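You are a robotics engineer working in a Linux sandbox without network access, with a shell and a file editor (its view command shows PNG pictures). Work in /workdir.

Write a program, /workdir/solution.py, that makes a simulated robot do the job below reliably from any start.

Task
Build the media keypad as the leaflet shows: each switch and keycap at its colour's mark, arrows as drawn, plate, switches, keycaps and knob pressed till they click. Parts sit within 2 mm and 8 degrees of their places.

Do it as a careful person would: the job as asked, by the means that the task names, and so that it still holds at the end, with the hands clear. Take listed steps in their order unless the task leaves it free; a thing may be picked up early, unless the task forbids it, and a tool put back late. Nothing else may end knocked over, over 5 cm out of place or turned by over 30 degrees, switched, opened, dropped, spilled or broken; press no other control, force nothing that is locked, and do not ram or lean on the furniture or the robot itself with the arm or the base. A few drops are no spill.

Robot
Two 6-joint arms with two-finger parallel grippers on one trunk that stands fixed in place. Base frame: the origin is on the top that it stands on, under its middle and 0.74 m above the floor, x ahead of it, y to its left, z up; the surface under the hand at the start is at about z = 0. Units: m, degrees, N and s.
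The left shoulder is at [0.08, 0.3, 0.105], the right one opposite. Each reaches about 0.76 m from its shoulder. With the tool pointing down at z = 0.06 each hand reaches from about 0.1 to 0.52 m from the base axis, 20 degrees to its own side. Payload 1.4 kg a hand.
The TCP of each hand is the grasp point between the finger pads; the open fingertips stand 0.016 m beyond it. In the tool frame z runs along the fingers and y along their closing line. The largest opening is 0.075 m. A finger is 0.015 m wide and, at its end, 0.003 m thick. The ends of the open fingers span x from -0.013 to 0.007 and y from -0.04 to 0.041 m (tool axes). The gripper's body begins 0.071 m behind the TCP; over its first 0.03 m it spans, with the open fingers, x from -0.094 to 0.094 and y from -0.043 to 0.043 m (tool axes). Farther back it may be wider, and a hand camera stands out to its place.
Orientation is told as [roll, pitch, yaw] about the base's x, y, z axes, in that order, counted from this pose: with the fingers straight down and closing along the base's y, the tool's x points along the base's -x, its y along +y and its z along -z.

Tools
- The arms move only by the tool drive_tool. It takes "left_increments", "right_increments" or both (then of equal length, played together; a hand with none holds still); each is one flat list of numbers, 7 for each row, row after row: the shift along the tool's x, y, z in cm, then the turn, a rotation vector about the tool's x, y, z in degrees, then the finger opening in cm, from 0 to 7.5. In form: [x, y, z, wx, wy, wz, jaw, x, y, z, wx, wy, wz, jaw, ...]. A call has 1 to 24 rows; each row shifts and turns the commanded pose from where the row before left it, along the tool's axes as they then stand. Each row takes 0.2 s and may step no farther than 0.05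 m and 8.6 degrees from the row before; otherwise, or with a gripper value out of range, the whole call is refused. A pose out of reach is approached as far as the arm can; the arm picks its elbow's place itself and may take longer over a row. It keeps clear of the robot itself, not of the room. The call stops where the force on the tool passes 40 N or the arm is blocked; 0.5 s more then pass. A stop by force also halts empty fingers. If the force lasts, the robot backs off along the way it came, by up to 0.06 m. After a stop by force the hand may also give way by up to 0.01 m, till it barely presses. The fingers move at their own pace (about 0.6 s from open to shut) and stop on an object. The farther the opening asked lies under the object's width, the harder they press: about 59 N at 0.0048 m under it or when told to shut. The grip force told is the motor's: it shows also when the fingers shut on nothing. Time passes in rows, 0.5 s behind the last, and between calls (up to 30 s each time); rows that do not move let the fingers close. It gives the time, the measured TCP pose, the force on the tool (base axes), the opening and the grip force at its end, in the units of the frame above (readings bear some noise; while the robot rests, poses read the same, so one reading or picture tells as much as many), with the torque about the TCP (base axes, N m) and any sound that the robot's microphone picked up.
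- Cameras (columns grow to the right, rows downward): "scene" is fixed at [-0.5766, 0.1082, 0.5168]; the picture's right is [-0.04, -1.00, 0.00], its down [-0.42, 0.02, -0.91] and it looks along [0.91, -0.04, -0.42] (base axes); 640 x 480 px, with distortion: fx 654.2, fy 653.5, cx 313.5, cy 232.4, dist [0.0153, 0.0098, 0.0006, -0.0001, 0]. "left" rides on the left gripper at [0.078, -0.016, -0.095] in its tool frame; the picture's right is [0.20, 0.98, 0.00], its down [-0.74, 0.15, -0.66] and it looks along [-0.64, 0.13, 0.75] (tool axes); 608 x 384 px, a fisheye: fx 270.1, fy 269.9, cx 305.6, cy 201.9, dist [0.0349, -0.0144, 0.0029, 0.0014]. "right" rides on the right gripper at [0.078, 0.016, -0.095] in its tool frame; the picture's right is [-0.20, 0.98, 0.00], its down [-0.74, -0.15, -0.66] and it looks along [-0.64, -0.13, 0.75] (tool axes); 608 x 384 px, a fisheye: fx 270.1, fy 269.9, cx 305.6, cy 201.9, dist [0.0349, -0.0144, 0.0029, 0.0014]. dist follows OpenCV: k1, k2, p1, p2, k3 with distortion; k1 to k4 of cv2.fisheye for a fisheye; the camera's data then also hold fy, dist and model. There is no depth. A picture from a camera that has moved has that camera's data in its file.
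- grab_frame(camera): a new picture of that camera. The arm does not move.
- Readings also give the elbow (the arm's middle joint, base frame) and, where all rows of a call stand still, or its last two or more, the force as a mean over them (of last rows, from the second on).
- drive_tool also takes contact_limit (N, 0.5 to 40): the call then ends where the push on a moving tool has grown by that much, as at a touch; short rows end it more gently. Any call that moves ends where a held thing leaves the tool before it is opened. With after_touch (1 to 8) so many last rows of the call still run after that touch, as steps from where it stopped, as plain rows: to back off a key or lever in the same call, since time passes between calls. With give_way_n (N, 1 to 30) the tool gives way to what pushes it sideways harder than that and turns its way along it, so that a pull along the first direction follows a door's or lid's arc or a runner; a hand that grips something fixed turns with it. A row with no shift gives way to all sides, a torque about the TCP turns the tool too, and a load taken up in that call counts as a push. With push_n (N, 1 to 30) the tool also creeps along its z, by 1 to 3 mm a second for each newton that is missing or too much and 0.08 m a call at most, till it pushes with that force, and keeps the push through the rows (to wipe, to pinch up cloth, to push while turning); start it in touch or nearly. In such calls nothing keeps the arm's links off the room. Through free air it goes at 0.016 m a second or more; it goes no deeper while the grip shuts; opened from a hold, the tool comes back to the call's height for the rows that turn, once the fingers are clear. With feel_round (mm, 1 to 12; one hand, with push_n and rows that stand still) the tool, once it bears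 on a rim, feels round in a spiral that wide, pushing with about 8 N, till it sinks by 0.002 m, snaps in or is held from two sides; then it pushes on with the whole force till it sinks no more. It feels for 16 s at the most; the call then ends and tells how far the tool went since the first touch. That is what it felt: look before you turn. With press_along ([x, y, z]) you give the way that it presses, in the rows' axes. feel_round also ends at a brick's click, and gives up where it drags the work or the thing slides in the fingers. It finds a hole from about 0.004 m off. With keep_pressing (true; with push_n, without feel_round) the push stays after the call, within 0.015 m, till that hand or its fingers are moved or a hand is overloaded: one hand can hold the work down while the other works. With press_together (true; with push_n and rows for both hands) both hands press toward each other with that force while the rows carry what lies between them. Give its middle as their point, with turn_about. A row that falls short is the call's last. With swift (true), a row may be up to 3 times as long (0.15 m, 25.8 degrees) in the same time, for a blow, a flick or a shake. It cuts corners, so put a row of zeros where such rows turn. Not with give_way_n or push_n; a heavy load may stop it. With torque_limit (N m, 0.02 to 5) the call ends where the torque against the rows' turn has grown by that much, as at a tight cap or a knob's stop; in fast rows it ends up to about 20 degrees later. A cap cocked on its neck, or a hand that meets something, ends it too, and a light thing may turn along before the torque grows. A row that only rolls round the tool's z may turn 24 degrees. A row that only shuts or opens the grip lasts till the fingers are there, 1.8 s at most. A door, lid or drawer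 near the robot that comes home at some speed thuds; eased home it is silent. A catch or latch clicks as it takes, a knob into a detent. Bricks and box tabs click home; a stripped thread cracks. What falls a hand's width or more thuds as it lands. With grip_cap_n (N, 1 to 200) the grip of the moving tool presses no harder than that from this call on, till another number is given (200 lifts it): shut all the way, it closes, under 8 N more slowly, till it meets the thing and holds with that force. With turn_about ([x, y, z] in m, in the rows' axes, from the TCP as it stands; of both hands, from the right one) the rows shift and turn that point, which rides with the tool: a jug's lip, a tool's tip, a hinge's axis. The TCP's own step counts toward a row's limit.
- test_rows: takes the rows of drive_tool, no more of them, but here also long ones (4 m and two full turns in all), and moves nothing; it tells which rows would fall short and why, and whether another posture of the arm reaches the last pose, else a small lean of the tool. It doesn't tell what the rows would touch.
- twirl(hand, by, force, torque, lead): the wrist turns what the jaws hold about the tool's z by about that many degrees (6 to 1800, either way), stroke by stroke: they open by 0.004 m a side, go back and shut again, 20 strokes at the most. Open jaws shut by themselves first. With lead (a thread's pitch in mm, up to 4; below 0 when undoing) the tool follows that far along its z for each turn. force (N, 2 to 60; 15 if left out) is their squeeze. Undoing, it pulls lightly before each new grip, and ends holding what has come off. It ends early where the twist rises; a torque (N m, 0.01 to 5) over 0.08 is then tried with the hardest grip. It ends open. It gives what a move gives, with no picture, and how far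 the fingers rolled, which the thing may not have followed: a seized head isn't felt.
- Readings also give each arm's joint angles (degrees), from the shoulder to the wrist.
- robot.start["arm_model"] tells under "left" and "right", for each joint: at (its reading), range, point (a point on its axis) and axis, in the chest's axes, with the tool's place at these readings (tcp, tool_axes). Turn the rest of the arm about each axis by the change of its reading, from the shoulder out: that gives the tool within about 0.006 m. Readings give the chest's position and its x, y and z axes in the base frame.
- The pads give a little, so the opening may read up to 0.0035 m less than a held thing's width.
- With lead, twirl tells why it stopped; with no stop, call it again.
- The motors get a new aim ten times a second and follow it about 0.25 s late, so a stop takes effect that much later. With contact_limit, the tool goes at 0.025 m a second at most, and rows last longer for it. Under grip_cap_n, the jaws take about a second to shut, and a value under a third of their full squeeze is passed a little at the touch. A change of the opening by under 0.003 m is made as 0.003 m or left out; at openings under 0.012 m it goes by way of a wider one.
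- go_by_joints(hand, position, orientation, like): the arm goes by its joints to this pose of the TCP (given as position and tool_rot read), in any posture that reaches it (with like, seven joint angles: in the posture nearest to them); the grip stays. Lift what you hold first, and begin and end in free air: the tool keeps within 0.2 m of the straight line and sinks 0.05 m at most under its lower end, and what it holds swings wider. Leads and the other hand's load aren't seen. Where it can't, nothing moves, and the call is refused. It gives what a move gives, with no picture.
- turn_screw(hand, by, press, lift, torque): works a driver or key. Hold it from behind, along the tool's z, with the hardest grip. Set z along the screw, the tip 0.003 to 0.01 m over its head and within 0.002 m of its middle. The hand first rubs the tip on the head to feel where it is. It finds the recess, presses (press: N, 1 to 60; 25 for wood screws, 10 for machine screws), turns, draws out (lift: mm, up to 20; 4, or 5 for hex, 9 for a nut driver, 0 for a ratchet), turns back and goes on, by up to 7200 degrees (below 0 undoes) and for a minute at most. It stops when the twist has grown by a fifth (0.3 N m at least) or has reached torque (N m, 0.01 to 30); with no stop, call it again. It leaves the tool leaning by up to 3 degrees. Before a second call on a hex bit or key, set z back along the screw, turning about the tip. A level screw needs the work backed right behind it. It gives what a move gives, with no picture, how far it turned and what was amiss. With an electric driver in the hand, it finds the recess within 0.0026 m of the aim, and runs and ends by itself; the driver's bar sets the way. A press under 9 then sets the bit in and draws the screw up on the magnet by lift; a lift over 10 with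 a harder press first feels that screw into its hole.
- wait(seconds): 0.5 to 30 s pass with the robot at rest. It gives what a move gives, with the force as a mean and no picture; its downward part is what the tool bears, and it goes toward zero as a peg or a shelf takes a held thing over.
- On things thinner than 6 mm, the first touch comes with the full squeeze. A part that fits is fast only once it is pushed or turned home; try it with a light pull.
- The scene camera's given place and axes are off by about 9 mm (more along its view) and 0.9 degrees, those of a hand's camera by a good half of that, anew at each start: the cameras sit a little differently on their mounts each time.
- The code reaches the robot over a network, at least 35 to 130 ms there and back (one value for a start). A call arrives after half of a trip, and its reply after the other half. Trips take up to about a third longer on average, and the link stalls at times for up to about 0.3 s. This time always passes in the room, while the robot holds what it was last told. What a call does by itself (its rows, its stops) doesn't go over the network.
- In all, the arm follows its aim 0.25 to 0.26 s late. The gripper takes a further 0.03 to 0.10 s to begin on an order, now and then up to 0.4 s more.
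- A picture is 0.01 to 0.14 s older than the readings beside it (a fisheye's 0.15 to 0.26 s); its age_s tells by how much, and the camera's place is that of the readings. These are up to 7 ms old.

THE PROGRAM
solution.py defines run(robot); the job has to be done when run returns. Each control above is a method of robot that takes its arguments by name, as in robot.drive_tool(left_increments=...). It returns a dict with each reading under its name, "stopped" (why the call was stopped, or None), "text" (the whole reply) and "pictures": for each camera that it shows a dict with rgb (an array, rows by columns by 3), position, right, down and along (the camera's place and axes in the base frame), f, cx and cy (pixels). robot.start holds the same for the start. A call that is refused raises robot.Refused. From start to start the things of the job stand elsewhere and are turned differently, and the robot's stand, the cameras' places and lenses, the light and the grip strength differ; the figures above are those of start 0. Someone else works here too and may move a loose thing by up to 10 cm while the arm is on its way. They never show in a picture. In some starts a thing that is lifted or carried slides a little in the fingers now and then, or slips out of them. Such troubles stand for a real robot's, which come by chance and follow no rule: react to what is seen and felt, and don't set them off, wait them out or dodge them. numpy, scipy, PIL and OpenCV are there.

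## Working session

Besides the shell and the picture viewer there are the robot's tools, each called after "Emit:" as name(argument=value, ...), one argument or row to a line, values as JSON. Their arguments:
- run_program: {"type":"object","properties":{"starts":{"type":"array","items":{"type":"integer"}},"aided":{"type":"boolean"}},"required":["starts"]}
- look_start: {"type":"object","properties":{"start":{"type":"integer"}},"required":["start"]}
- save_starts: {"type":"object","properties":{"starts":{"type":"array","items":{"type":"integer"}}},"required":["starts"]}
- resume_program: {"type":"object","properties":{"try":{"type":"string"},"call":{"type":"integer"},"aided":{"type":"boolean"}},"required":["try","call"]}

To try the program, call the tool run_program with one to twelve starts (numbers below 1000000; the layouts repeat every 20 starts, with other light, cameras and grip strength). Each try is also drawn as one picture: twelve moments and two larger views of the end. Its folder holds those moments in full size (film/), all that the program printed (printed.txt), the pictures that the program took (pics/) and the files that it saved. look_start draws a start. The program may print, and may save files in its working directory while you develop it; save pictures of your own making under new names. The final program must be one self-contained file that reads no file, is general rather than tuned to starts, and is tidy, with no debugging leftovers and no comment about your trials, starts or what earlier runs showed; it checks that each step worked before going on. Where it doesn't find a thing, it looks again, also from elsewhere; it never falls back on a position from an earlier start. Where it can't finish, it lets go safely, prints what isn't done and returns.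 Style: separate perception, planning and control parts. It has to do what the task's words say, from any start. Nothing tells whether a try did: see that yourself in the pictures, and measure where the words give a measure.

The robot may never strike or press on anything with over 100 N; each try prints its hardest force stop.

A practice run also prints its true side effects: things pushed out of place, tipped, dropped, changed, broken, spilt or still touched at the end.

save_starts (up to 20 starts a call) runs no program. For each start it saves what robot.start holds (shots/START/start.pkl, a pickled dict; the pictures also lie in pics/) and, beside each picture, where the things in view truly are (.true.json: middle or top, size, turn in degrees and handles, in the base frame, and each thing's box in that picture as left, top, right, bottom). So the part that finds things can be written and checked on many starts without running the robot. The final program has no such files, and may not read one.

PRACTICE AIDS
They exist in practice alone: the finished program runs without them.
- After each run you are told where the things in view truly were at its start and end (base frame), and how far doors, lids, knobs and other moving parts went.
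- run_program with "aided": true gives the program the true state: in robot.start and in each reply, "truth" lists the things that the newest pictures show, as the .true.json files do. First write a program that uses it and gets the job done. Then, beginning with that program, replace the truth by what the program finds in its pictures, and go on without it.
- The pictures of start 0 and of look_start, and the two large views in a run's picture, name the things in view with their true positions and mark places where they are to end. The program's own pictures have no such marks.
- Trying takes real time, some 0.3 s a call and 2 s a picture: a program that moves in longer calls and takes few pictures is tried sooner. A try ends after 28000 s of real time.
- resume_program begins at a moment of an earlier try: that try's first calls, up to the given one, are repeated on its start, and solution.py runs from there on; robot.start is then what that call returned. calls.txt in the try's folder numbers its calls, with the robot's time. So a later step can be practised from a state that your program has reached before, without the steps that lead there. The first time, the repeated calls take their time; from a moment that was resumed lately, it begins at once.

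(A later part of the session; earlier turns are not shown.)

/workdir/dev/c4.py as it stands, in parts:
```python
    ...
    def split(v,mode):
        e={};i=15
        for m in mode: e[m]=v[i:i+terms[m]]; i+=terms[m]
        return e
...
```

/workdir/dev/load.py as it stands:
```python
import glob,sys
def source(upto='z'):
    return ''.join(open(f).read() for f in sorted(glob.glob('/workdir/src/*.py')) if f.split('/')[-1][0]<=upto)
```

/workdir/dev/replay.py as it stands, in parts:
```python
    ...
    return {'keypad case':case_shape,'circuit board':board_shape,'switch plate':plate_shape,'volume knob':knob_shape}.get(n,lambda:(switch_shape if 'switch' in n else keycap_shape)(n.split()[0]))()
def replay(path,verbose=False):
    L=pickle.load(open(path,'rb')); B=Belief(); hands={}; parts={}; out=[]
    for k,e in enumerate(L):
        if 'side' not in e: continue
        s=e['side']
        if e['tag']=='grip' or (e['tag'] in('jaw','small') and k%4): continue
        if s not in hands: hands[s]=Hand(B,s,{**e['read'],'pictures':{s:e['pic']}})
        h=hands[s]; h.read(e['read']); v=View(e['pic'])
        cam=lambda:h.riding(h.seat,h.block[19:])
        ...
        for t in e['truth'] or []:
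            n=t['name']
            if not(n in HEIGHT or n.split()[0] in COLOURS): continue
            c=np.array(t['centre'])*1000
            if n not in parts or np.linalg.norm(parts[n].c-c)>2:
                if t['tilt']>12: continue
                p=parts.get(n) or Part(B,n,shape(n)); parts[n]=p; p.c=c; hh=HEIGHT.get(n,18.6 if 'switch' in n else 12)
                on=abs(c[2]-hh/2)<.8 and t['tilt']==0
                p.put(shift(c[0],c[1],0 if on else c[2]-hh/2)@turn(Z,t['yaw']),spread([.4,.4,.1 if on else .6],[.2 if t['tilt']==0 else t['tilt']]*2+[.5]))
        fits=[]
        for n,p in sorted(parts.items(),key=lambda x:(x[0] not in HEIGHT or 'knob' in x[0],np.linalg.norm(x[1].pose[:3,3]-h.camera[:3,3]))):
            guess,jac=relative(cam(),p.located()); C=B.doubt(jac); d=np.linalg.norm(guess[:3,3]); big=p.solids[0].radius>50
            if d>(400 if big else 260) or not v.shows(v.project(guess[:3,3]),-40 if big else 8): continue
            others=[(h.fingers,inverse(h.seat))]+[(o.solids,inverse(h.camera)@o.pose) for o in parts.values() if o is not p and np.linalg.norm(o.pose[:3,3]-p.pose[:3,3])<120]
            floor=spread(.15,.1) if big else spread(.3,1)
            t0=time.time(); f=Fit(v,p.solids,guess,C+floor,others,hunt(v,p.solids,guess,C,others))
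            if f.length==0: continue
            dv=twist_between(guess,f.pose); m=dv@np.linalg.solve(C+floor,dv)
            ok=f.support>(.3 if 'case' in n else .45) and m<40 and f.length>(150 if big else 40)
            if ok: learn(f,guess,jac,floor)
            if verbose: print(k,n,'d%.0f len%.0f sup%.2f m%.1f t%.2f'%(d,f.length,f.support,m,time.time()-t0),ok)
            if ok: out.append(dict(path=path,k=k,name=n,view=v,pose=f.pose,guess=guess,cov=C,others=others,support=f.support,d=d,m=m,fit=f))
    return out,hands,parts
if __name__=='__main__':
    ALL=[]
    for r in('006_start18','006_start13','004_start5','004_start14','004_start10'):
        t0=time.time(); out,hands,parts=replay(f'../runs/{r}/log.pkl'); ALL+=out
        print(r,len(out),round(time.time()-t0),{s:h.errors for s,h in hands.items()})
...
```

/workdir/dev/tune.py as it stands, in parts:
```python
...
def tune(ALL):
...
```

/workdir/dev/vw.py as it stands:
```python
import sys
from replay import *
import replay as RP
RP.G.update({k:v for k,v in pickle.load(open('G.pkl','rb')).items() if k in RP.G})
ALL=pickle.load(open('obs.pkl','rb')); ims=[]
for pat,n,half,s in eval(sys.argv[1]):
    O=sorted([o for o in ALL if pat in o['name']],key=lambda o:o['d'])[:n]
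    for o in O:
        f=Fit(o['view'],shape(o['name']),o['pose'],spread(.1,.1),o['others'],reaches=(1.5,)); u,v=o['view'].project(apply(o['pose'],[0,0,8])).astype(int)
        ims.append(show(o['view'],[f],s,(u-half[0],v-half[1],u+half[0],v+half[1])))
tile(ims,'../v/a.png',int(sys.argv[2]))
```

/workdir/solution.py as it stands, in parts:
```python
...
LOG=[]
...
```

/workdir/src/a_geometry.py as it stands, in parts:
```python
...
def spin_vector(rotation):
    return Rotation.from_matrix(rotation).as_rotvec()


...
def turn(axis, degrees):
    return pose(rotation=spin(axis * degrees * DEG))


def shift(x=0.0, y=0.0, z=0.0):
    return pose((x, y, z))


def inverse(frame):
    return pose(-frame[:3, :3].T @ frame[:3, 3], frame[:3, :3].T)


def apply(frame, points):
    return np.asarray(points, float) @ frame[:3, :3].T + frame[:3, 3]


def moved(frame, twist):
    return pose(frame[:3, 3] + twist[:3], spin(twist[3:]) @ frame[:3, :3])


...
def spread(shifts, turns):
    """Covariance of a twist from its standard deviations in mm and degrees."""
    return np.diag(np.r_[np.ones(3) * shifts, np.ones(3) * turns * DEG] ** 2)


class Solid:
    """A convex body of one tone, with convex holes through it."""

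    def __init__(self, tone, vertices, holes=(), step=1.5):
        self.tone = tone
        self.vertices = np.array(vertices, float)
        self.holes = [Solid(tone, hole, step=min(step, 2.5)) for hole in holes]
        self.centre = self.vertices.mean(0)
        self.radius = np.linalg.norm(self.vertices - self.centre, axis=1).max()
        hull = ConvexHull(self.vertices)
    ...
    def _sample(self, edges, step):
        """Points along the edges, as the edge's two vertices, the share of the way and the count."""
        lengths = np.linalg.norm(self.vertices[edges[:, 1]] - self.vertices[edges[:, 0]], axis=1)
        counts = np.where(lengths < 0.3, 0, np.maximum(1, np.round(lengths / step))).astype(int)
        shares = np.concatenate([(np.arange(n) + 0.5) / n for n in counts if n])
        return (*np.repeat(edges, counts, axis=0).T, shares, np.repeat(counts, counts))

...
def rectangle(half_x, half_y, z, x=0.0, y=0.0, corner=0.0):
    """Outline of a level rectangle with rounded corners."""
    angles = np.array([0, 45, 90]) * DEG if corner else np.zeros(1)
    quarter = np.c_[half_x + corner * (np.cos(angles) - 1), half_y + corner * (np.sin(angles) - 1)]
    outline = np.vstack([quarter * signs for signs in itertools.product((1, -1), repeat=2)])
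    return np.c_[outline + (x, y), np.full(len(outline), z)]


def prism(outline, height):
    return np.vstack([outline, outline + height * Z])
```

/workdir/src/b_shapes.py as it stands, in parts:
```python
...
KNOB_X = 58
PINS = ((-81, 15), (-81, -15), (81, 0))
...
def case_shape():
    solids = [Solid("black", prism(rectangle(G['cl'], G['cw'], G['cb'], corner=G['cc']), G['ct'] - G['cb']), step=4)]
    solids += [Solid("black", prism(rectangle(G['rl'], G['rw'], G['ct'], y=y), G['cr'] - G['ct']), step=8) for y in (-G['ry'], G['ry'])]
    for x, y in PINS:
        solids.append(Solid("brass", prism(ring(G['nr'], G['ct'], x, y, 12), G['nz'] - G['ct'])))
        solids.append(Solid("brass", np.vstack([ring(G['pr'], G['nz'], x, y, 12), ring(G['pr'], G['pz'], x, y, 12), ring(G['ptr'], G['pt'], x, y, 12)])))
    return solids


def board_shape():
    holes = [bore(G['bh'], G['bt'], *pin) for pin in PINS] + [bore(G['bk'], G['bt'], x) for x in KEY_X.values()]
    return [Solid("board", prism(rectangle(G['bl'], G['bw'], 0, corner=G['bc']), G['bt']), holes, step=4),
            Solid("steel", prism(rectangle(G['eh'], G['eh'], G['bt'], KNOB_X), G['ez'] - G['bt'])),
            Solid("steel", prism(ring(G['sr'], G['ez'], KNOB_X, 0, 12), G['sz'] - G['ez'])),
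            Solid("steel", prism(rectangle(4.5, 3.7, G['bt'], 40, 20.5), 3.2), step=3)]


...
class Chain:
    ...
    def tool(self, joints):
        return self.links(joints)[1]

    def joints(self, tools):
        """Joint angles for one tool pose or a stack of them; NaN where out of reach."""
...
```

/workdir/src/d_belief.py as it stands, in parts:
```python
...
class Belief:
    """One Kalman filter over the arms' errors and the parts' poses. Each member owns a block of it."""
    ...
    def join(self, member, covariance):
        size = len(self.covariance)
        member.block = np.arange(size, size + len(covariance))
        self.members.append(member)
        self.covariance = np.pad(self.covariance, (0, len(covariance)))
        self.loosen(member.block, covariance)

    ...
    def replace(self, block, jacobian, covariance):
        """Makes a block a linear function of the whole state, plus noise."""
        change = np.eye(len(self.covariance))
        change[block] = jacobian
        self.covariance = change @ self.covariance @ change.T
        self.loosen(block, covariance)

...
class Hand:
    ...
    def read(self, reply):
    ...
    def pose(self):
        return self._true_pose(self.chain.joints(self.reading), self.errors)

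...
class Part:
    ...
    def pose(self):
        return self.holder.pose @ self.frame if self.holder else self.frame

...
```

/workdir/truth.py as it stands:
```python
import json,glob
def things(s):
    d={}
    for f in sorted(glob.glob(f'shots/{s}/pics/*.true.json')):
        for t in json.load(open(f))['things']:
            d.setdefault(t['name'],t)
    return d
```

View /workdir/v/a.png

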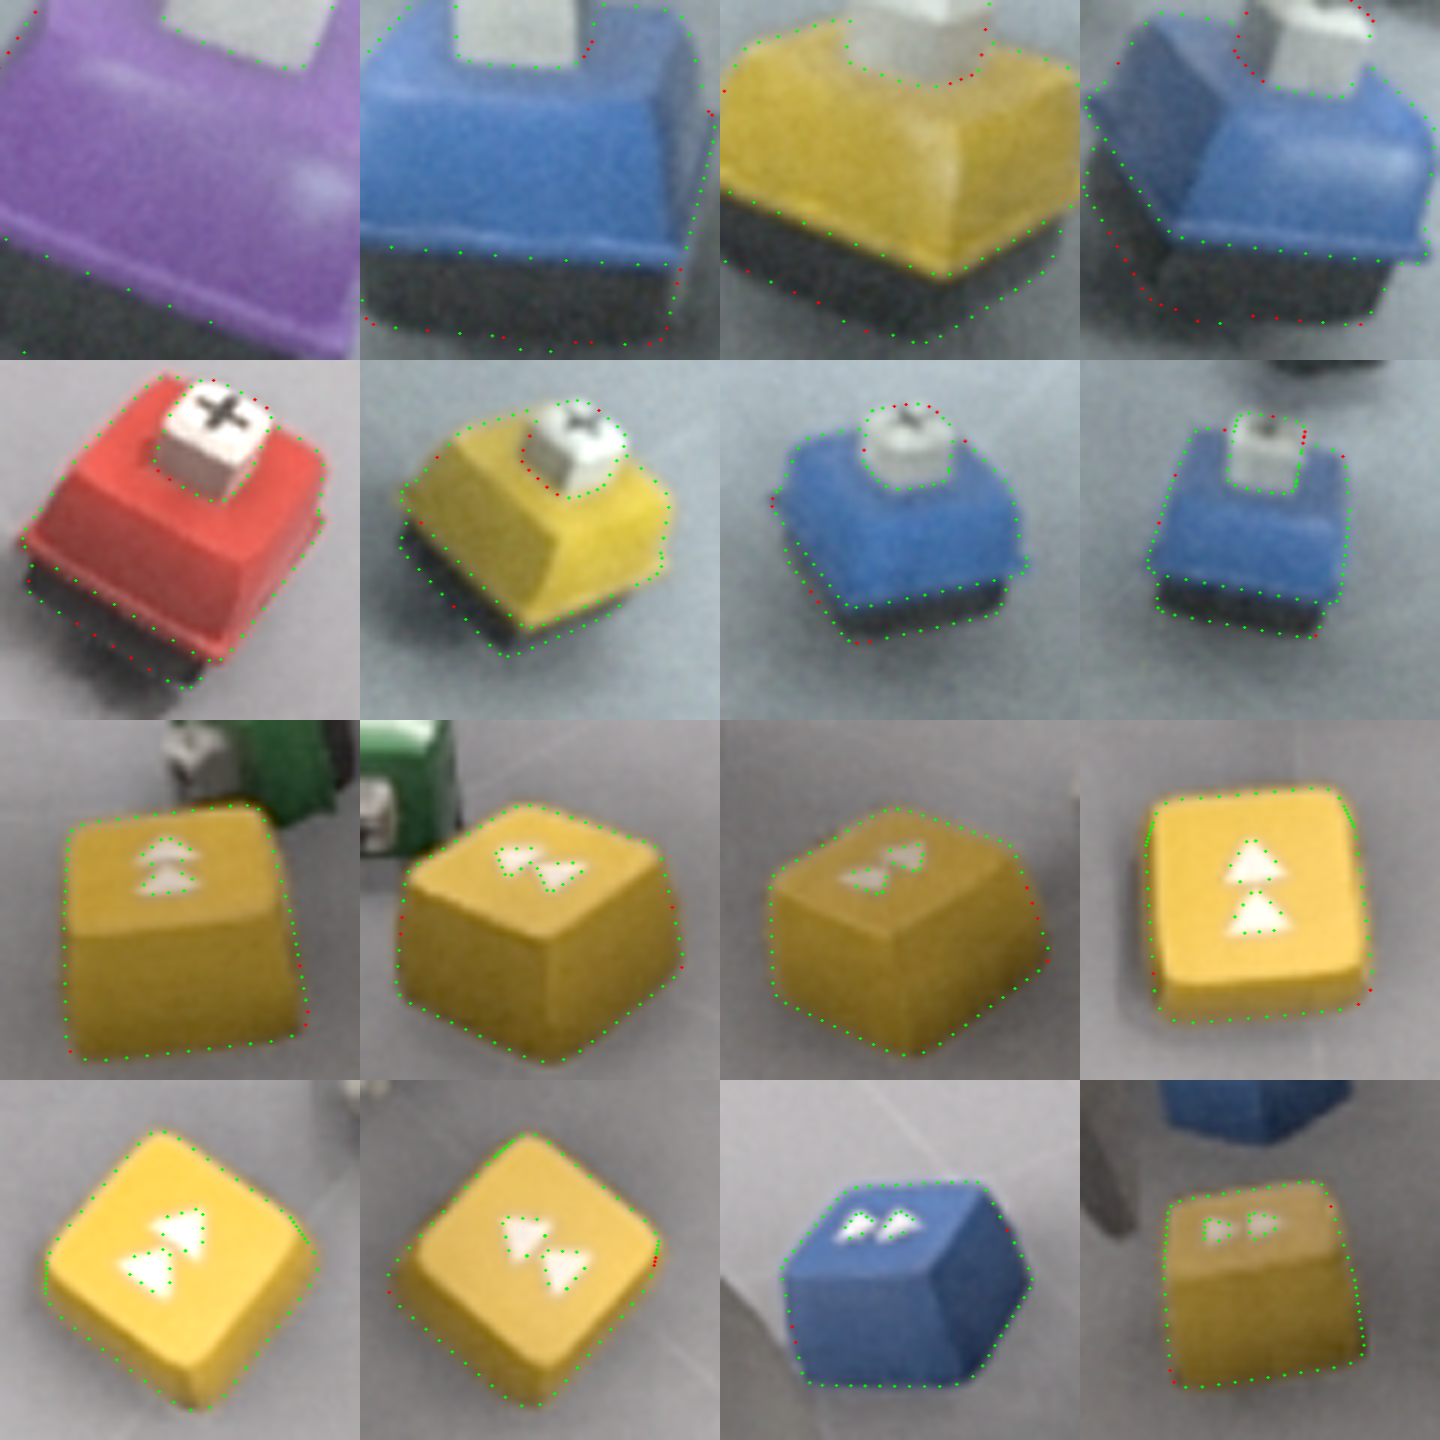

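```bash
cd /workdir/dev; python - <<'E'
import pickle
G=pickle.load(open('G.pkl','rb'))
G.update(fc=0,stc=0,cc=1.5,cl=87.5,cb=1,ct=11,cr=14,nz=14,pz=21,ptr=.8,pt=24,bt=1.6,fz=8.3,hz=14.8,stz=18.6,kz=11.8,kh=16,kth=15.4,kr=10.9,kt=10.4,kc0=1.5,k0=9,h0=7.4,hc=1)
pickle.dump(G,open('G.pkl','wb'))
s=open('replay.py').read()
s=s.replace("p.put(shift(c[0],c[1],0 if on else c[2]-hh/2)@turn(Z,t['yaw']),spread([.4,.4,.1 if on else .6],","z=0 if on else c[2]-hh/2\n                if 'plate' in n and t['tilt']==0 and abs(z-14)<1: z,on=14,True\n                if 'board' in n: z,on=z+1,False\n                p.put(shift(c[0],c[1],z)@turn(Z,t['yaw']),spread([.4,.4,.1 if on else 1.5],")
s=s.replace("    return out,hands,parts","    if 'circuit board' in parts: RESULT[path]=parts['circuit board'].pose[2]\n    return out,hands,parts").replace("def replay","RESULT={}\ndef replay")
open('replay.py','w').write(s)
E
echo "  print(RP.RESULT)" >> tune.py
OMP_NUM_THREADS=1 python tune.py 4 poz,por,lo0,fc,stc,cc,ptr,pt,bt,kt;python vw.py "[('case',3,(170,100),2.2),('board',3,(170,100),2.2)]" 2
```

```text
blue key switch 23 0.87 9.2; blue keycap 7 0.96 5.8; circuit board 39 0.85 2.2; green keycap 7 0.97 3.0; keypad case 76 0.89 3.1; purple key switch 23 0.83 3.2; purple keycap 3 0.97 16.8; red key switch 7 0.81 3.3; red keycap 7 0.99 21.8; switch plate 135 0.97 4.9; volume knob 20 1.0 6.8; yellow key switch 21 0.85 3.9; yellow keycap 8 0.97 6.5; 
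cl=87.14(0.06) cw=23.10(0.06) cb=3.28(0.10) ct=11.56(0.09) cr=14.74(0.11) nr=3.73(0.03) nz=14.93(0.10) pr=2.15(0.02) pz=20.86(0.19) rl=73.33(0.25) ry=15.56(0.10) rw=3.93(0.13) bl=87.77(0.03) bw=23.79(0.02) bc=2.89(0.11) bh=3.09(0.03) bk=2.30(0.02) eh=5.80(0.05) ez=6.66(0.13) sr=2.94(0.07) sz=17.25(0.18) pl=88.96(0.01) pw=26.02(0.00) pc=3.48(0.02) win=7.21(0.00) ph=2.94(0.01) mw=6.96(0.00) mh=2.95(0.00) my=-18.98(0.00) n0=34.00(0.01) n1=46.04(0.01) ny=15.04(0.01) lo1=6.95(0.03) loc=0.81(0.05) fz=7.57(0.01) fl=7.69(0.01) ft=1.03(0.04) h0=7.64(0.02) h1=6.56(0.01) hc=1.73(0.05) hz=13.96(0.02) st=2.63(0.01) stz=17.97(0.02) k0=9.15(0.02) k1=7.70(0.02) kc0=2.15(0.08) kc1=1.68(0.07) kz=10.95(0.03) dot=3.11(0.03) sq=2.86(0.10) t0=-2.15(0.09) t1=3.45(0.24) th=3.94(0.18) d0=-4.02(0.03) d1=-0.26(0.07) d2=0.28(0.04) d3=4.10(0.07) dh=2.89(0.06) kr=10.64(0.01) kh=14.90(0.03) kth=14.91(0.04)
{'../runs/006_start18/log.pkl': array([0.03, 0.  , 1.  , 3.49]), '../runs/006_start13/log.pkl': array([ 0.11, -0.04,  0.99, 10.62]), '../runs/004_start5/log.pkl': array([ 0.  , -0.  ,  1.  ,  1.85]), '../runs/004_start10/log.pkl': array([-0.  ,  0.01,  1.  ,  0.65])}
```

View /workdir/v/a.png

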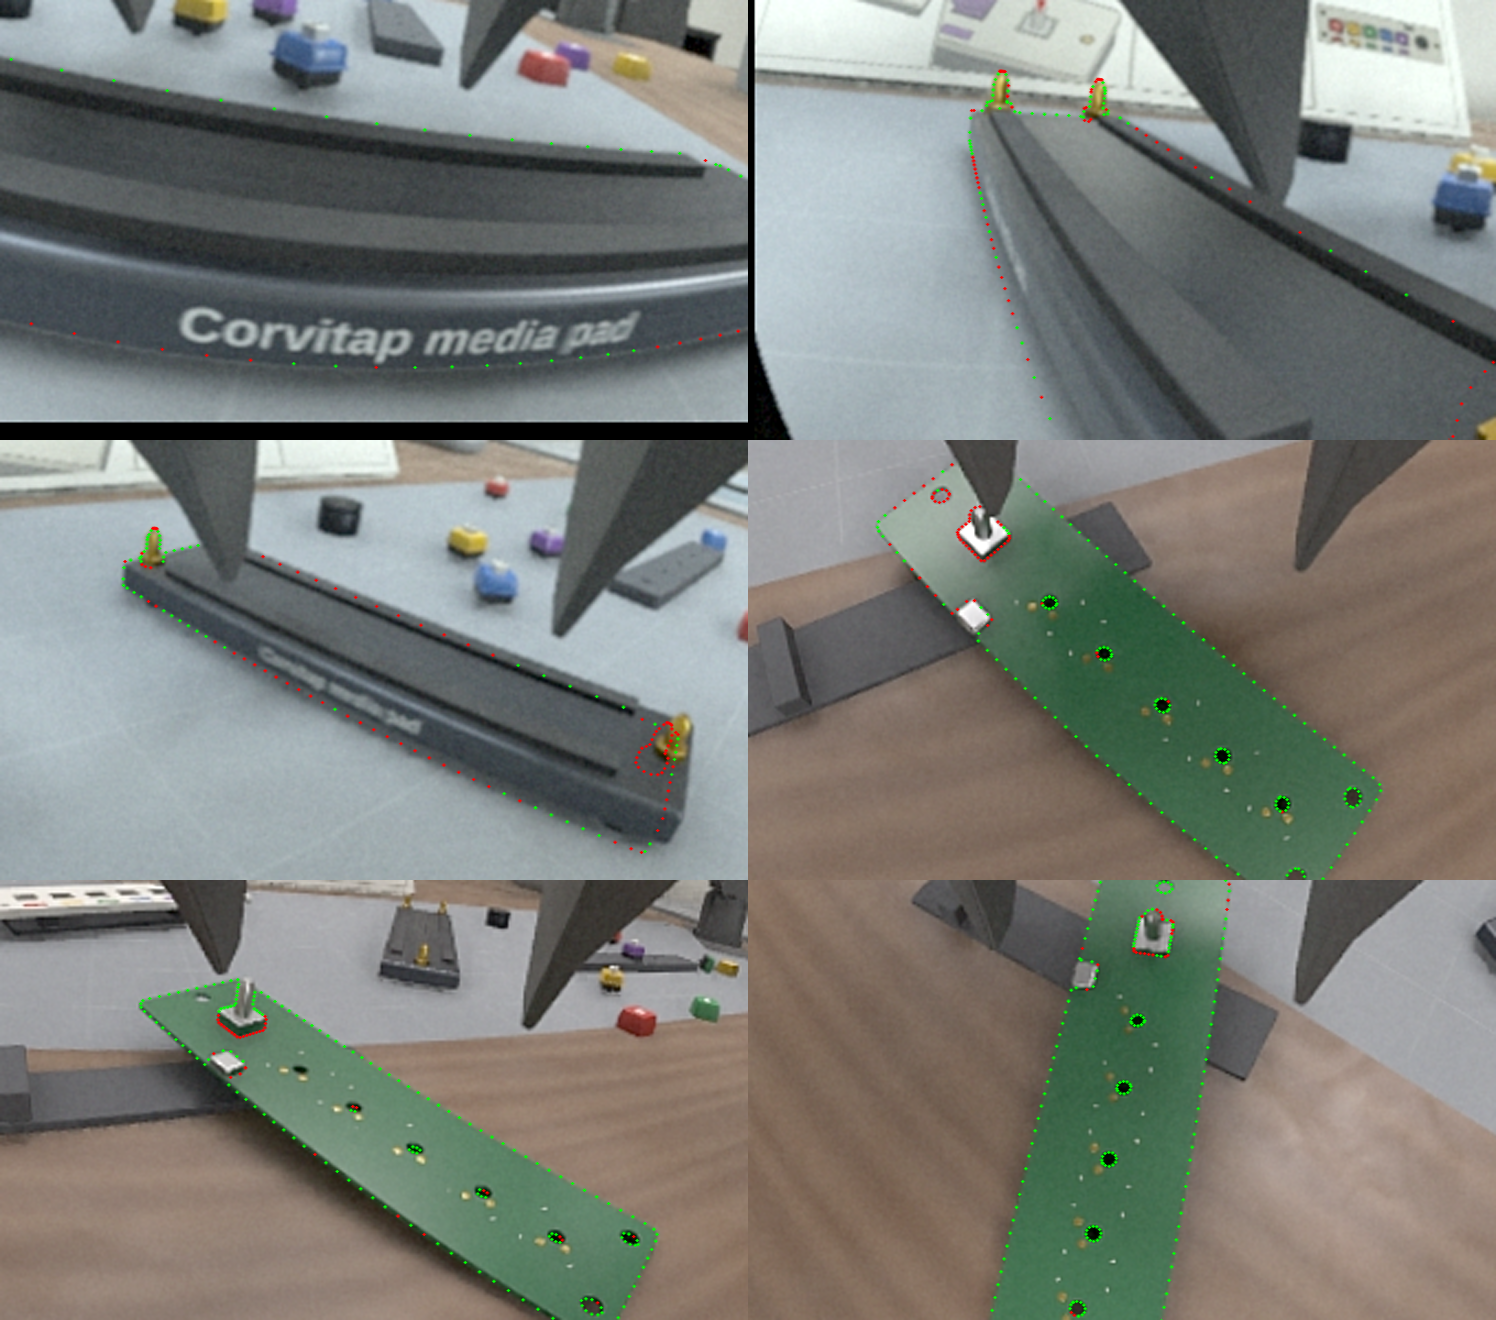

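```bash
cd /workdir/dev; python - <<'E'
s=open('../src/a_geometry.py').read()
s=s.replace('"""A convex body of one tone, with convex holes through it."""','"""A convex body of one tone, with convex holes through it. With no step its edges are not looked for."""')
s=s.replace("""        counts = np.where(lengths < 0.3, 0, np.maximum(1, np.round(lengths / step))).astype(int)
        shares = np.concatenate([(np.arange(n) + 0.5) / n for n in counts if n])""","""        counts = (np.maximum(1, np.round(lengths / (step or 1))) * (lengths > 0.3) * bool(step)).astype(int)
        shares = np.array([(k + 0.5) / n for n in counts for k in range(n)])""")
open('../src/a_geometry.py','w').write(s)
s=open('../src/b_shapes.py').read()
s=s.replace("""    for x, y in PINS:
        solids.append(Solid("brass", prism""","""    solids.append(Solid("black", prism(rectangle(88, 23.5, 0), 4), step=None))
    for x, y in PINS:
        solids.append(Solid("brass", prism""")
s=s.replace("""Solid("steel", prism(rectangle(G['eh'], G['eh'], G['bt'], KNOB_X), G['ez'] - G['bt'])),""","""Solid("steel", prism(rectangle(G['eh'], G['eh'], G['bt'], KNOB_X), G['ez'] - G['bt']), step=None),""").replace("3.2), step=3)]","3.2), step=None)]")
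open('../src/b_shapes.py','w').write(s)
s=open('replay.py').read()
s=s.replace("(.3 if 'case' in n else .45)",".6").replace("if 'board' in n: z,on=z+1,False","if 'board' in n: z,on=z+1,False\n                if LOOSE and 'plate' not in n: on=False").replace("RESULT={}","RESULT={};LOOSE=False")
open('replay.py','w').write(s)
E
cat > t2.py <<'E'
from replay import *
import replay as RP
RP.G.update(pickle.load(open('G.pkl','rb'))); RP.LOOSE=True
for r in('006_start18','006_start13','004_start5','004_start14','004_start10'):
    out,hands,parts=replay(f'../runs/{r}/log.pkl'); B=list(hands.values())[0].belief
    print(r,{s:h.errors for s,h in hands.items()}); print([(n,round(float(p.pose[2,3]),2)) for n,p in parts.items() if B.covariance[p.block[2],p.block[2]]<.5**2])
    if '18' in r: print([(o['k'],round(o['m']),round(float(o['support']),2)) for o in out if 'case' in o['name']])
E
OMP_NUM_THREADS=1 python t2.py
```

```text
006_start18 {'left': array([-0.79,  1.87, -2.78,  3.57, -0.79,  0.6 , -0.04, -0.03,  0.01, -0.  , -0.  ,  0.  ,  0.04])}
[('keypad case', -0.46), ('circuit board', 4.52), ('switch plate', 13.95), ('yellow key switch', -0.05), ('blue key switch', 0.26), ('purple key switch', 0.14), ('red keycap', 1.74), ('green keycap', 2.07), ('purple keycap', 3.83), ('volume knob', 0.26)]
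[(1, 9, 0.82), (2, 1, 0.83), (19, 31, 0.68), (24, 35, 0.83)]
006_start13 {'right': array([-0.22,  0.85, -0.03, -0.85,  0.26,  0.83,  0.01,  0.02,  0.01, -0.  , -0.01,  0.  ,  0.11]), 'left': array([-0.16,  1.04, -2.55,  2.34, -1.37, -1.67, -0.03, -0.05,  0.02,  0.05,  0.02,  0.  ,  0.11])}
[('switch plate', 14.01), ('purple key switch', 4.72)]
004_start5 {'left': array([ 0.  ,  0.05, -0.09, -0.06,  1.  ,  3.01,  0.01,  0.01, -0.  , -0.01, -0.01, -0.  ,  0.13]), 'right': array([-1.17,  1.36, -0.96,  2.  ,  0.18,  1.75,  0.01,  0.  ,  0.02,  0.  , -0.01, -0.  ,  0.15])}
[('keypad case', 0.05), ('circuit board', 2.44), ('switch plate', 13.97), ('green keycap', 1.48)]
004_start14 {'left': array([ 0.35,  0.51, -1.79,  1.97,  0.79, -1.54, -0.02, -0.03,  0.01, -0.01, -0.  ,  0.  ,  0.13])}
[('keypad case', 1.07), ('switch plate', 14.02)]
004_start10 {'left': array([ 0.65, -0.54,  0.71, -1.15,  1.02, -0.02,  0.02,  0.02, -0.  , -0.02, -0.01, -0.01,  0.13])}
[('keypad case', 0.83), ('circuit board', 1.11), ('switch plate', 14.01)]
```

```bash
cd /workdir/dev; cat > t3.py <<'E'
from replay import *
import replay as RP
RP.G.update(pickle.load(open('G.pkl','rb')))
L=pickle.load(open('../runs/006_start18/log.pkl','rb'))
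for k in range(0,18):
    e=L[k]; t={x['name']:x for x in e['truth']}.get('keypad case'); print(k,e['read']['left_joint angles'],t and (t['centre'],t['yaw']),e['pic'].get('age_s'))
import io,contextlib
b=io.StringIO()
with contextlib.redirect_stdout(b): replay('../runs/006_start18/log.pkl',True)
print('\n'.join(l for l in b.getvalue().split('\n') if ('case' in l or 'plate' in l) and int(l.split()[0])<20))
E
OMP_NUM_THREADS=1 python t3.py
```

```text
Traceback (most recent call last):
  File "/workdir/dev/t3.py", line 6, in <module>
    e=L[k]; t={x['name']:x for x in e['truth']}.get('keypad case'); print(k,e['read']['left_joint angles'],t and (t['centre'],t['yaw']),e['pic'].get('age_s'))
                                                                            ~^^^^^^^^
KeyError: 'read'
```

```bash
cd /workdir/dev; sed -i 's/range(0,18)/range(1,18)/' t3.py; OMP_NUM_THREADS=1 python t3.py
```

```text
1 [-20.6, 13.0, 0.0, 102.9, 64.5, 90.1, -88.6] ([0.318, 0.272, 0.012], -166.0) 0.235
2 [-33.7, 14.7, 0.0, 98.9, 71.1, 65.9, -103.0] ([0.318, 0.272, 0.012], -166.0) 0.245
3 [-27.3, 25.3, 0.0, 84.9, 69.1, 89.9, -25.4] ([0.318, 0.272, 0.012], -166.0) 0.237
4 [-32.8, 6.1, 0.0, 111.1, 41.2, 77.7, -28.4] ([0.318, 0.272, 0.012], -166.0) 0.229
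5 [-38.0, 24.0, 0.0, 86.7, 68.5, 89.8, 33.6] ([0.318, 0.272, 0.012], -166.0) 0.248
6 [-30.9, 7.0, 0.0, 109.9, 44.1, 105.7, 38.1] ([0.318, 0.272, 0.012], -166.0) 0.238
7 [-43.1, 12.2, 0.0, 102.6, 64.7, 90.2, 88.5] ([0.318, 0.272, 0.012], -166.0) 0.23
8 [-30.3, 14.7, 0.0, 99.0, 71.1, 114.1, 102.8] ([0.318, 0.272, 0.012], -166.0) 0.253
9 [20.3, -2.1, 0.0, 120.6, 60.7, 90.1, -85.6] ([0.318, 0.272, 0.012], -166.0) 0.232
10 [15.7, 8.2, 0.0, 109.6, 61.4, 90.1, -40.7] ([0.318, 0.272, 0.012], -166.0) 0.261
11 [-12.6, -14.5, 0.0, 135.4, 44.6, 58.1, -64.6] ([0.318, 0.272, 0.012], -166.0) 0.23
12 [6.0, 12.4, 0.0, 104.9, 62.1, 89.7, -0.2] ([0.318, 0.272, 0.012], -166.0) 0.246
13 [6.3, -31.8, 0.0, 148.1, 28.5, 90.2, 0.0] ([0.318, 0.272, 0.012], -166.0) 0.252
14 [-2.8, 8.4, 0.0, 109.4, 61.7, 89.9, 40.6] ([0.318, 0.272, 0.012], -166.0) 0.261
15 [24.9, -14.4, 0.0, 135.2, 44.8, 122.2, 64.8] ([0.318, 0.272, 0.012], -166.0) 0.23
16 [-7.8, -1.8, 0.0, 120.6, 60.6, 90.3, 85.4] ([0.318, 0.272, 0.012], -166.0) 0.23
17 [34.7, 15.2, 0.0, 105.2, 58.7, 89.8, -56.9] ([0.318, 0.272, 0.012], -166.0) 0.238
1 switch plate d165 len1308 sup0.95 m6.6 t0.10 True
1 keypad case d298 len175 sup0.81 m8.5 t0.03 True
2 switch plate d143 len1010 sup0.99 m2.7 t0.05 True
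2 keypad case d306 len184 sup0.83 m1.2 t0.02 True
3 switch plate d169 len1461 sup0.97 m15.5 t0.06 True
3 keypad case d257 len128 sup0.82 m4.4 t0.01 False
4 switch plate d145 len1398 sup0.98 m13.2 t0.06 True
5 switch plate d175 len1250 sup0.96 m13.7 t0.05 True
6 switch plate d149 len1147 sup0.98 m1.6 t0.05 True
7 switch plate d172 len1300 sup0.87 m28.6 t0.03 True
8 switch plate d151 len1250 sup0.98 m11.8 t0.03 True
9 keypad case d171 len411 sup0.59 m69.4 t0.04 False
10 keypad case d175 len394 sup0.78 m101.4 t0.04 False
11 keypad case d175 len286 sup0.64 m60.7 t0.03 False
12 keypad case d175 len483 sup0.43 m38.4 t0.04 False
12 switch plate d269 len712 sup0.29 m129.9 t0.03 False
13 keypad case d179 len363 sup0.69 m94.7 t0.04 False
13 switch plate d277 len430 sup0.97 m135.0 t0.05 False
14 keypad case d176 len358 sup0.87 m72.4 t0.04 False
14 switch plate d299 len51 sup0.87 m50.4 t0.02 False
15 keypad case d172 len255 sup0.88 m60.4 t0.05 False
15 switch plate d343 len86 sup0.91 m67.1 t0.02 False
16 keypad case d172 len449 sup0.76 m60.9 t0.04 False
16 switch plate d298 len328 sup0.76 m52.5 t0.02 False
19 keypad case d81 len492 sup0.69 m25.6 t0.04 True
```

```bash
cd /workdir
python - <<'E'
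from truth import things
import numpy as np, collections
C=collections.defaultdict(list)
for s in range(20):
    T=things(s)
    for n,t in T.items():
        if not any(k in n for k in('key switch','keycap')): C[n].append((s,t))
for n,l in C.items():
    c=np.array([t['centre'] for s,t in l]); print(n,len(l),l[0][1]['size'],c.min(0),c.max(0))
for s in range(20):
    T=things(s); f=lambda n:(lambda t:'(%4d %4d %2d y%4d t%2d)'%(*np.array(t['centre'])*1000,t['yaw'],t['tilt']))(T[n]) if n in T else '-'
    print(s,'case',f('keypad case'),'board',f('circuit board'),'plate',f('switch plate'),[f(n) for n in T if 'leaf' in n or 'sheet' in n])
E
```

```text
keypad case 20 [0.176, 0.046, 0.024] [ 0.227 -0.217  0.012] [0.427 0.419 0.012]
circuit board 20 [0.176, 0.048, 0.02] [ 0.115 -0.146  0.01 ] [0.537 0.466 0.02 ]
switch plate 20 [0.178, 0.052, 0.005] [ 0.171 -0.021  0.016] [0.581 0.474 0.016]
volume knob 20 [0.022, 0.022, 0.016] [ 0.237 -0.306  0.008] [0.442 0.188 0.008]
board rest 11 [0.15, 0.03, 0.014] [0.254 0.262 0.007] [0.473 0.358 0.007]
computer mouse 8 [0.063, 0.112, 0.038] [ 0.272 -0.421  0.019] [ 0.307 -0.386  0.019]
plate rest 12 [0.15, 0.03, 0.014] [0.308 0.053 0.007] [0.537 0.474 0.007]
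leaflet 5 [0.42, 0.193, 0.265] [ 0.579 -0.015  0.133] [0.641 0.315 0.133]
switch holder 6 [0.17, 0.028, 0.008] [ 0.205 -0.383  0.004] [ 0.474 -0.002  0.004]
headphones 4 [0.165, 0.183, 0.073] [0.245 0.284 0.037] [0.63  0.434 0.037]
0 case ( 371   94 12 y -58 t 0) board ( 298  303 10 y-109 t 0) plate ( 521  183 16 y-116 t 0) []
1 case ( 322  419 12 y  95 t 0) board ( 405   45 10 y-134 t 0) plate ( 542  308 16 y-129 t 0) []
2 case ( 318  135 12 y -65 t 0) board ( 336  310 12 y 143 t 1) plate ( 504  280 16 y-135 t 0) []
3 case ( 298  229 12 y -25 t 0) board ( 537  144 10 y  40 t 0) plate ( 507  231 16 y-129 t 0) []
4 case ( 385  205 12 y 134 t 0) board ( 335  335 10 y-175 t 0) plate ( 358  474 16 y -76 t 0) ['( 626  204 133 y -88 t 0)']
5 case ( 352 -171 12 y-170 t 0) board ( 144  -10 10 y  97 t 0) plate ( 378   53 16 y-102 t 0) []
6 case ( 389   93 12 y 117 t 0) board ( 221  238 10 y 118 t 0) plate ( 514  241 16 y -99 t 0) []
7 case ( 413  -42 12 y 115 t 0) board ( 167  445 10 y -43 t 0) plate ( 371  341 16 y -69 t 0) ['( 600  315 133 y -84 t 0)']
8 case ( 338 -114 12 y  15 t 0) board ( 171   61 16 y   6 t17) plate ( 366   95 16 y -83 t 0) []
9 case ( 331   39 12 y 122 t 0) board ( 269  422 12 y-121 t 3) plate ( 478  179 16 y-128 t 0) []
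10 case ( 276   43 12 y  15 t 0) board ( 182  320 10 y -97 t 0) plate ( 344  234 16 y -92 t 0) []
11 case ( 386   95 12 y -29 t 0) board ( 281  299 10 y -20 t 0) plate ( 581  253 16 y-156 t 0) []
12 case ( 365  137 12 y-128 t 0) board ( 293  293 10 y -74 t 0) plate ( 537  278 16 y-152 t 0) []
13 case ( 361  101 12 y 105 t 0) board ( 307  351 20 y -18 t 7) plate ( 530  216 16 y-111 t 0) ['( 641  -15 133 y-135 t 0)']
14 case ( 254   52 12 y-174 t 0) board ( 251  199 20 y  88 t29) plate ( 308  268 16 y -79 t 0) []
15 case ( 290 -115 12 y -42 t 0) board ( 204 -146 10 y -39 t 0) plate ( 226  107 16 y -29 t 0) []
16 case ( 256  178 12 y 106 t 0) board ( 381  410 18 y 128 t21) plate ( 526  168 16 y-136 t 0) []
17 case ( 427  112 12 y  92 t 0) board ( 115   19 18 y 107 t15) plate ( 362  341 16 y -62 t 0) ['( 579  194 133 y -93 t 0)']
18 case ( 318  272 12 y-166 t 0) board ( 153  466 13 y -20 t 2) plate ( 339  474 16 y -91 t 0) ['( 611  258 133 y -90 t 0)']
19 case ( 227 -217 12 y  52 t 0) board ( 282  -18 10 y 111 t 0) plate ( 171  -21 16 y -36 t 0) []
```

```bash
cd /workdir/dev; cat > e6.py <<'E'
import pickle
class A(Hand):
    def __init__(s,robot,B,side):
        super().__init__(B,side,robot.start); s.robot=robot; s.aim=s.reading.copy(); s.jaw=75; s.last=robot.start
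    def drive(s,aims,**kw):
        rows=[]
        for aim in aims:
            st=inverse(s.aim)@aim; s.aim=aim; rows.append([*st[:3,3]/10,*spin_vector(st[:3,:3])/DEG,s.jaw/10])
        for i in range(0,len(rows),24):
            d=s.robot.drive_tool(**{s.side+'_increments':[float(v) for r in rows[i:i+24] for v in r]},**kw); s.read(d); s.last={k:v for k,v in d.items() if k!='pictures'}
            if d['stopped'] or 'out of reach' in d['text']: print('STOP',d['stopped'],d['text'][-200:])
        return d
    def path(s,q):
        q0=s.chain.joints(s.aim)
        for n in range(1,200):
            P=[s.chain.tool(q0+(q-q0)*k/n) for k in range(n+1)]
            g=np.array([gap(a,b) for a,b in zip(P,P[1:])])
            if g[:,0].max()<45 and g[:,1].max()<8: return P[1:]
def run(robot):
    B=Belief(); a=A(robot,B,'left'); rng=np.random.default_rng(1); LOG=[]
    T={t['name']:t for t in robot.start['truth']}
    tg=[np.array(T[n]['centre'])*1000 for n in('switch plate','circuit board') if n in T]; print(tg)
    def safe(F):
        p=apply(F,[(0,0,16),(94,60,-80),(94,-60,-80),(-94,60,-80),(-94,-60,-80)])
        return p[:,2].min()>62 and (p[:,0]-p[:,2]*.3).max()<440 and np.hypot(p[:,0],p[:,1]).min()>150 and p[:,1].min()>-100 and p[:,1].max()<600 and p[:,0].min()>100
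    a.drive(a.path(a.chain.joints(moved(a.aim,np.array([-50,0,20,0,0,0.])))))
    while len(LOG)<64:
        q=rng.uniform([-70,-30,50,10,55,-110],[70,60,145,84,125,110]); F=a.chain.tool(q)
        if not safe(F) or F[2,2]>-.7: continue
        c=apply(inverse(F@a.seat),tg[0 if len(LOG)%3 else -1]); d=np.linalg.norm(c)
        if not(130<d<300 and c[2]>0 and abs(c[0]/c[2])<.5 and -.6<c[1]/c[2]<-.2): continue
        P=a.path(q)
        if not all(safe(p) for p in P): continue
        a.drive(P+P[-1:]*2); d=robot.grab_frame(camera='left')
        LOG.append(dict(tag='cal',side='left',pic=d['pictures']['left'],truth=d.get('truth'),read=a.last,aim=a.aim))
    pickle.dump(LOG,open('log.pkl','wb'))
E
python -c "
from load import *
open('../solution.py','w').write(source('d')+open('e6.py').read())"
```

```text
(no output)
```

Emit:
run_program(
  starts=[10,18,7],
  aided=true,
)

```text
start 10: the program ran to its end; ended at 224 s after 132 calls; force stops 0; side effects: none; picture: runs/008_start10/film.png
truly, at the start (base frame, m): keypad case middle [0.276, 0.043, 0.012], turned 15.0 degrees; circuit board middle [0.182, 0.32, 0.01], turned -97.0 degrees; switch plate middle [0.344, 0.234, 0.016], turned -92.0 degrees; red key switch middle [0.171, -0.257, 0.009], turned 42.0 degrees; yellow key switch middle [0.348, -0.131, 0.009], turned 49.0 degrees; green key switch middle [0.404, -0.272, 0.009], turned -177.0 degrees; blue key switch middle [0.3, -0.137, 0.014], turned -90.0 degrees; purple key switch middle [0.353, -0.199, 0.009], turned 27.0 degrees; red keycap middle [0.093, -0.001, 0.006], turned -49.0 degrees; yellow keycap middle [0.213, -0.13, 0.006], turned -68.0 degrees; green keycap middle [0.23, -0.053, 0.006], turned 108.0 degrees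; blue keycap middle [0.245, -0.283, 0.006], turned 128.0 degrees; purple keycap middle [0.358, -0.093, 0.006], turned -159.0 degrees; volume knob middle [0.332, -0.048, 0.008], turned 159.0 degrees; plate rest middle [0.344, 0.234, 0.007], turned -92.0 degrees; board rest middle [0.254, 0.262, 0.007], turned -71.0 degrees
truly, at the end (base frame, m): keypad case middle [0.276, 0.043, 0.012], turned 15.0 degrees; circuit board middle [0.182, 0.32, 0.01], turned -97.0 degrees; switch plate middle [0.344, 0.234, 0.016], turned -92.0 degrees; red key switch middle [0.171, -0.257, 0.009], turned 42.0 degrees; yellow key switch middle [0.348, -0.131, 0.009], turned 49.0 degrees; green key switch middle [0.404, -0.272, 0.009], turned -177.0 degrees; blue key switch middle [0.3, -0.137, 0.014], turned -90.0 degrees; purple key switch middle [0.353, -0.199, 0.009], turned 27.0 degrees; red keycap middle [0.093, -0.001, 0.006], turned -49.0 degrees; yellow keycap middle [0.213, -0.13, 0.006], turned -68.0 degrees; green keycap middle [0.23, -0.053, 0.006], turned 108.0 degrees; blue keycap middle [0.245, -0.283, 0.006], turned 128.0 degrees; purple keycap middle [0.358, -0.093, 0.006], turned -159.0 degrees; volume knob middle [0.332, -0.048, 0.008], turned 159.0 degrees; board rest middle [0.254, 0.262, 0.007], turned -71.0 degrees; switch holder middle [0.3, -0.171, 0.004], turned -90.0 degrees
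[array([344., 234.,  16.]), array([182., 320.,  10.])]

start 18: the program ran to its end; ended at 237 s after 135 calls; force stops 0; side effects: none; picture: runs/008_start18/film.png
truly, at the start (base frame, m): keypad case middle [0.318, 0.272, 0.012], turned -166.0 degrees; circuit board middle [0.153, 0.466, 0.013], turned -20.0 degrees; switch plate middle [0.339, 0.474, 0.016], turned -91.0 degrees; red key switch middle [0.451, 0.01, 0.009], turned -80.0 degrees; yellow key switch middle [0.374, 0.154, 0.009], turned -7.0 degrees; green key switch middle [0.389, -0.006, 0.009], turned -130.0 degrees; blue key switch middle [0.335, 0.189, 0.009], turned -39.0 degrees; purple key switch middle [0.356, 0.104, 0.009], turned -109.0 degrees; red keycap middle [0.238, 0.094, 0.006], turned -78.0 degrees; yellow keycap middle [0.157, 0.023, 0.006], turned -77.0 degrees; green keycap middle [0.144, 0.18, 0.006], turned 92.0 degrees; blue keycap middle [0.306, -0.106, 0.006], turned -52.0 degrees; purple keycap middle [0.201, 0.031, 0.006], turned -94.0 degrees; volume knob middle [0.429, 0.188, 0.008], turned 170.0 degrees; leaflet middle [0.611, 0.258, 0.133], turned -90.0 degrees; plate rest middle [0.339, 0.474, 0.007], turned -91.0 degrees
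truly, at the end (base frame, m): keypad case middle [0.318, 0.272, 0.012], turned -166.0 degrees; circuit board middle [0.153, 0.466, 0.013], turned -20.0 degrees; switch plate middle [0.339, 0.474, 0.016], turned -91.0 degrees; red key switch middle [0.451, 0.01, 0.009], turned -80.0 degrees; yellow key switch middle [0.374, 0.154, 0.009], turned -7.0 degrees; green key switch middle [0.389, -0.006, 0.009], turned -130.0 degrees; blue key switch middle [0.335, 0.189, 0.009], turned -39.0 degrees; purple key switch middle [0.356, 0.104, 0.009], turned -109.0 degrees; red keycap middle [0.238, 0.094, 0.006], turned -78.0 degrees; yellow keycap middle [0.157, 0.023, 0.006], turned -77.0 degrees; green keycap middle [0.144, 0.18, 0.006], turned 92.0 degrees; blue keycap middle [0.306, -0.106, 0.006], turned -52.0 degrees; purple keycap middle [0.201, 0.031, 0.006], turned -94.0 degrees; volume knob middle [0.429, 0.188, 0.008], turned 170.0 degrees; board rest middle [0.194, 0.44, 0.007], turned -101.0 degrees; plate rest middle [0.339, 0.474, 0.007], turned -91.0 degrees
[array([339., 474.,  16.]), array([153., 466.,  13.])]

start 7: the program ran to its end; ended at 246 s after 136 calls; force stops 0; side effects: none; picture: runs/008_start7/film.png
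truly, at the start (base frame, m): keypad case middle [0.413, -0.042, 0.012], turned 115.0 degrees; circuit board middle [0.167, 0.445, 0.01], turned -43.0 degrees; switch plate middle [0.371, 0.341, 0.016], turned -69.0 degrees; red key switch middle [0.381, 0.08, 0.009], turned 136.0 degrees; yellow key switch middle [0.378, 0.146, 0.009], turned -20.0 degrees; green key switch middle [0.228, 0.052, 0.009], turned 36.0 degrees; blue key switch middle [0.163, 0.118, 0.009], turned -136.0 degrees; purple key switch middle [0.26, 0.087, 0.009], turned -84.0 degrees; red keycap middle [0.182, 0.052, 0.006], turned -46.0 degrees; yellow keycap middle [0.19, -0.025, 0.006], turned -96.0 degrees; green keycap middle [0.277, 0.302, 0.006], turned -49.0 degrees; blue keycap middle [0.232, -0.025, 0.006], turned -80.0 degrees; purple keycap middle [0.091, 0.105, 0.006], turned -76.0 degrees; volume knob middle [0.296, 0.164, 0.008], turned -44.0 degrees; plate rest middle [0.371, 0.341, 0.007], turned -69.0 degrees; leaflet middle [0.6, 0.315, 0.133], turned -84.0 degrees
truly, at the end (base frame, m): keypad case middle [0.413, -0.042, 0.012], turned 115.0 degrees; circuit board middle [0.167, 0.445, 0.01], turned -43.0 degrees; switch plate middle [0.371, 0.341, 0.016], turned -69.0 degrees; red key switch middle [0.381, 0.08, 0.009], turned 136.0 degrees; yellow key switch middle [0.378, 0.146, 0.009], turned -20.0 degrees; green key switch middle [0.228, 0.052, 0.009], turned 36.0 degrees; blue key switch middle [0.163, 0.118, 0.009], turned -136.0 degrees; purple key switch middle [0.26, 0.087, 0.009], turned -84.0 degrees; red keycap middle [0.182, 0.052, 0.006], turned -46.0 degrees; yellow keycap middle [0.19, -0.025, 0.006], turned -96.0 degrees; green keycap middle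 [0.277, 0.302, 0.006], turned -49.0 degrees; blue keycap middle [0.232, -0.025, 0.006], turned -80.0 degrees; purple keycap middle [0.091, 0.105, 0.006], turned -76.0 degrees; volume knob middle [0.296, 0.164, 0.008], turned -44.0 degrees; plate rest middle [0.371, 0.341, 0.007], turned -69.0 degrees; board rest middle [0.226, 0.533, 0.007], turned -76.0 degrees
[array([371., 341.,  16.]), array([167., 445.,  10.])]
```

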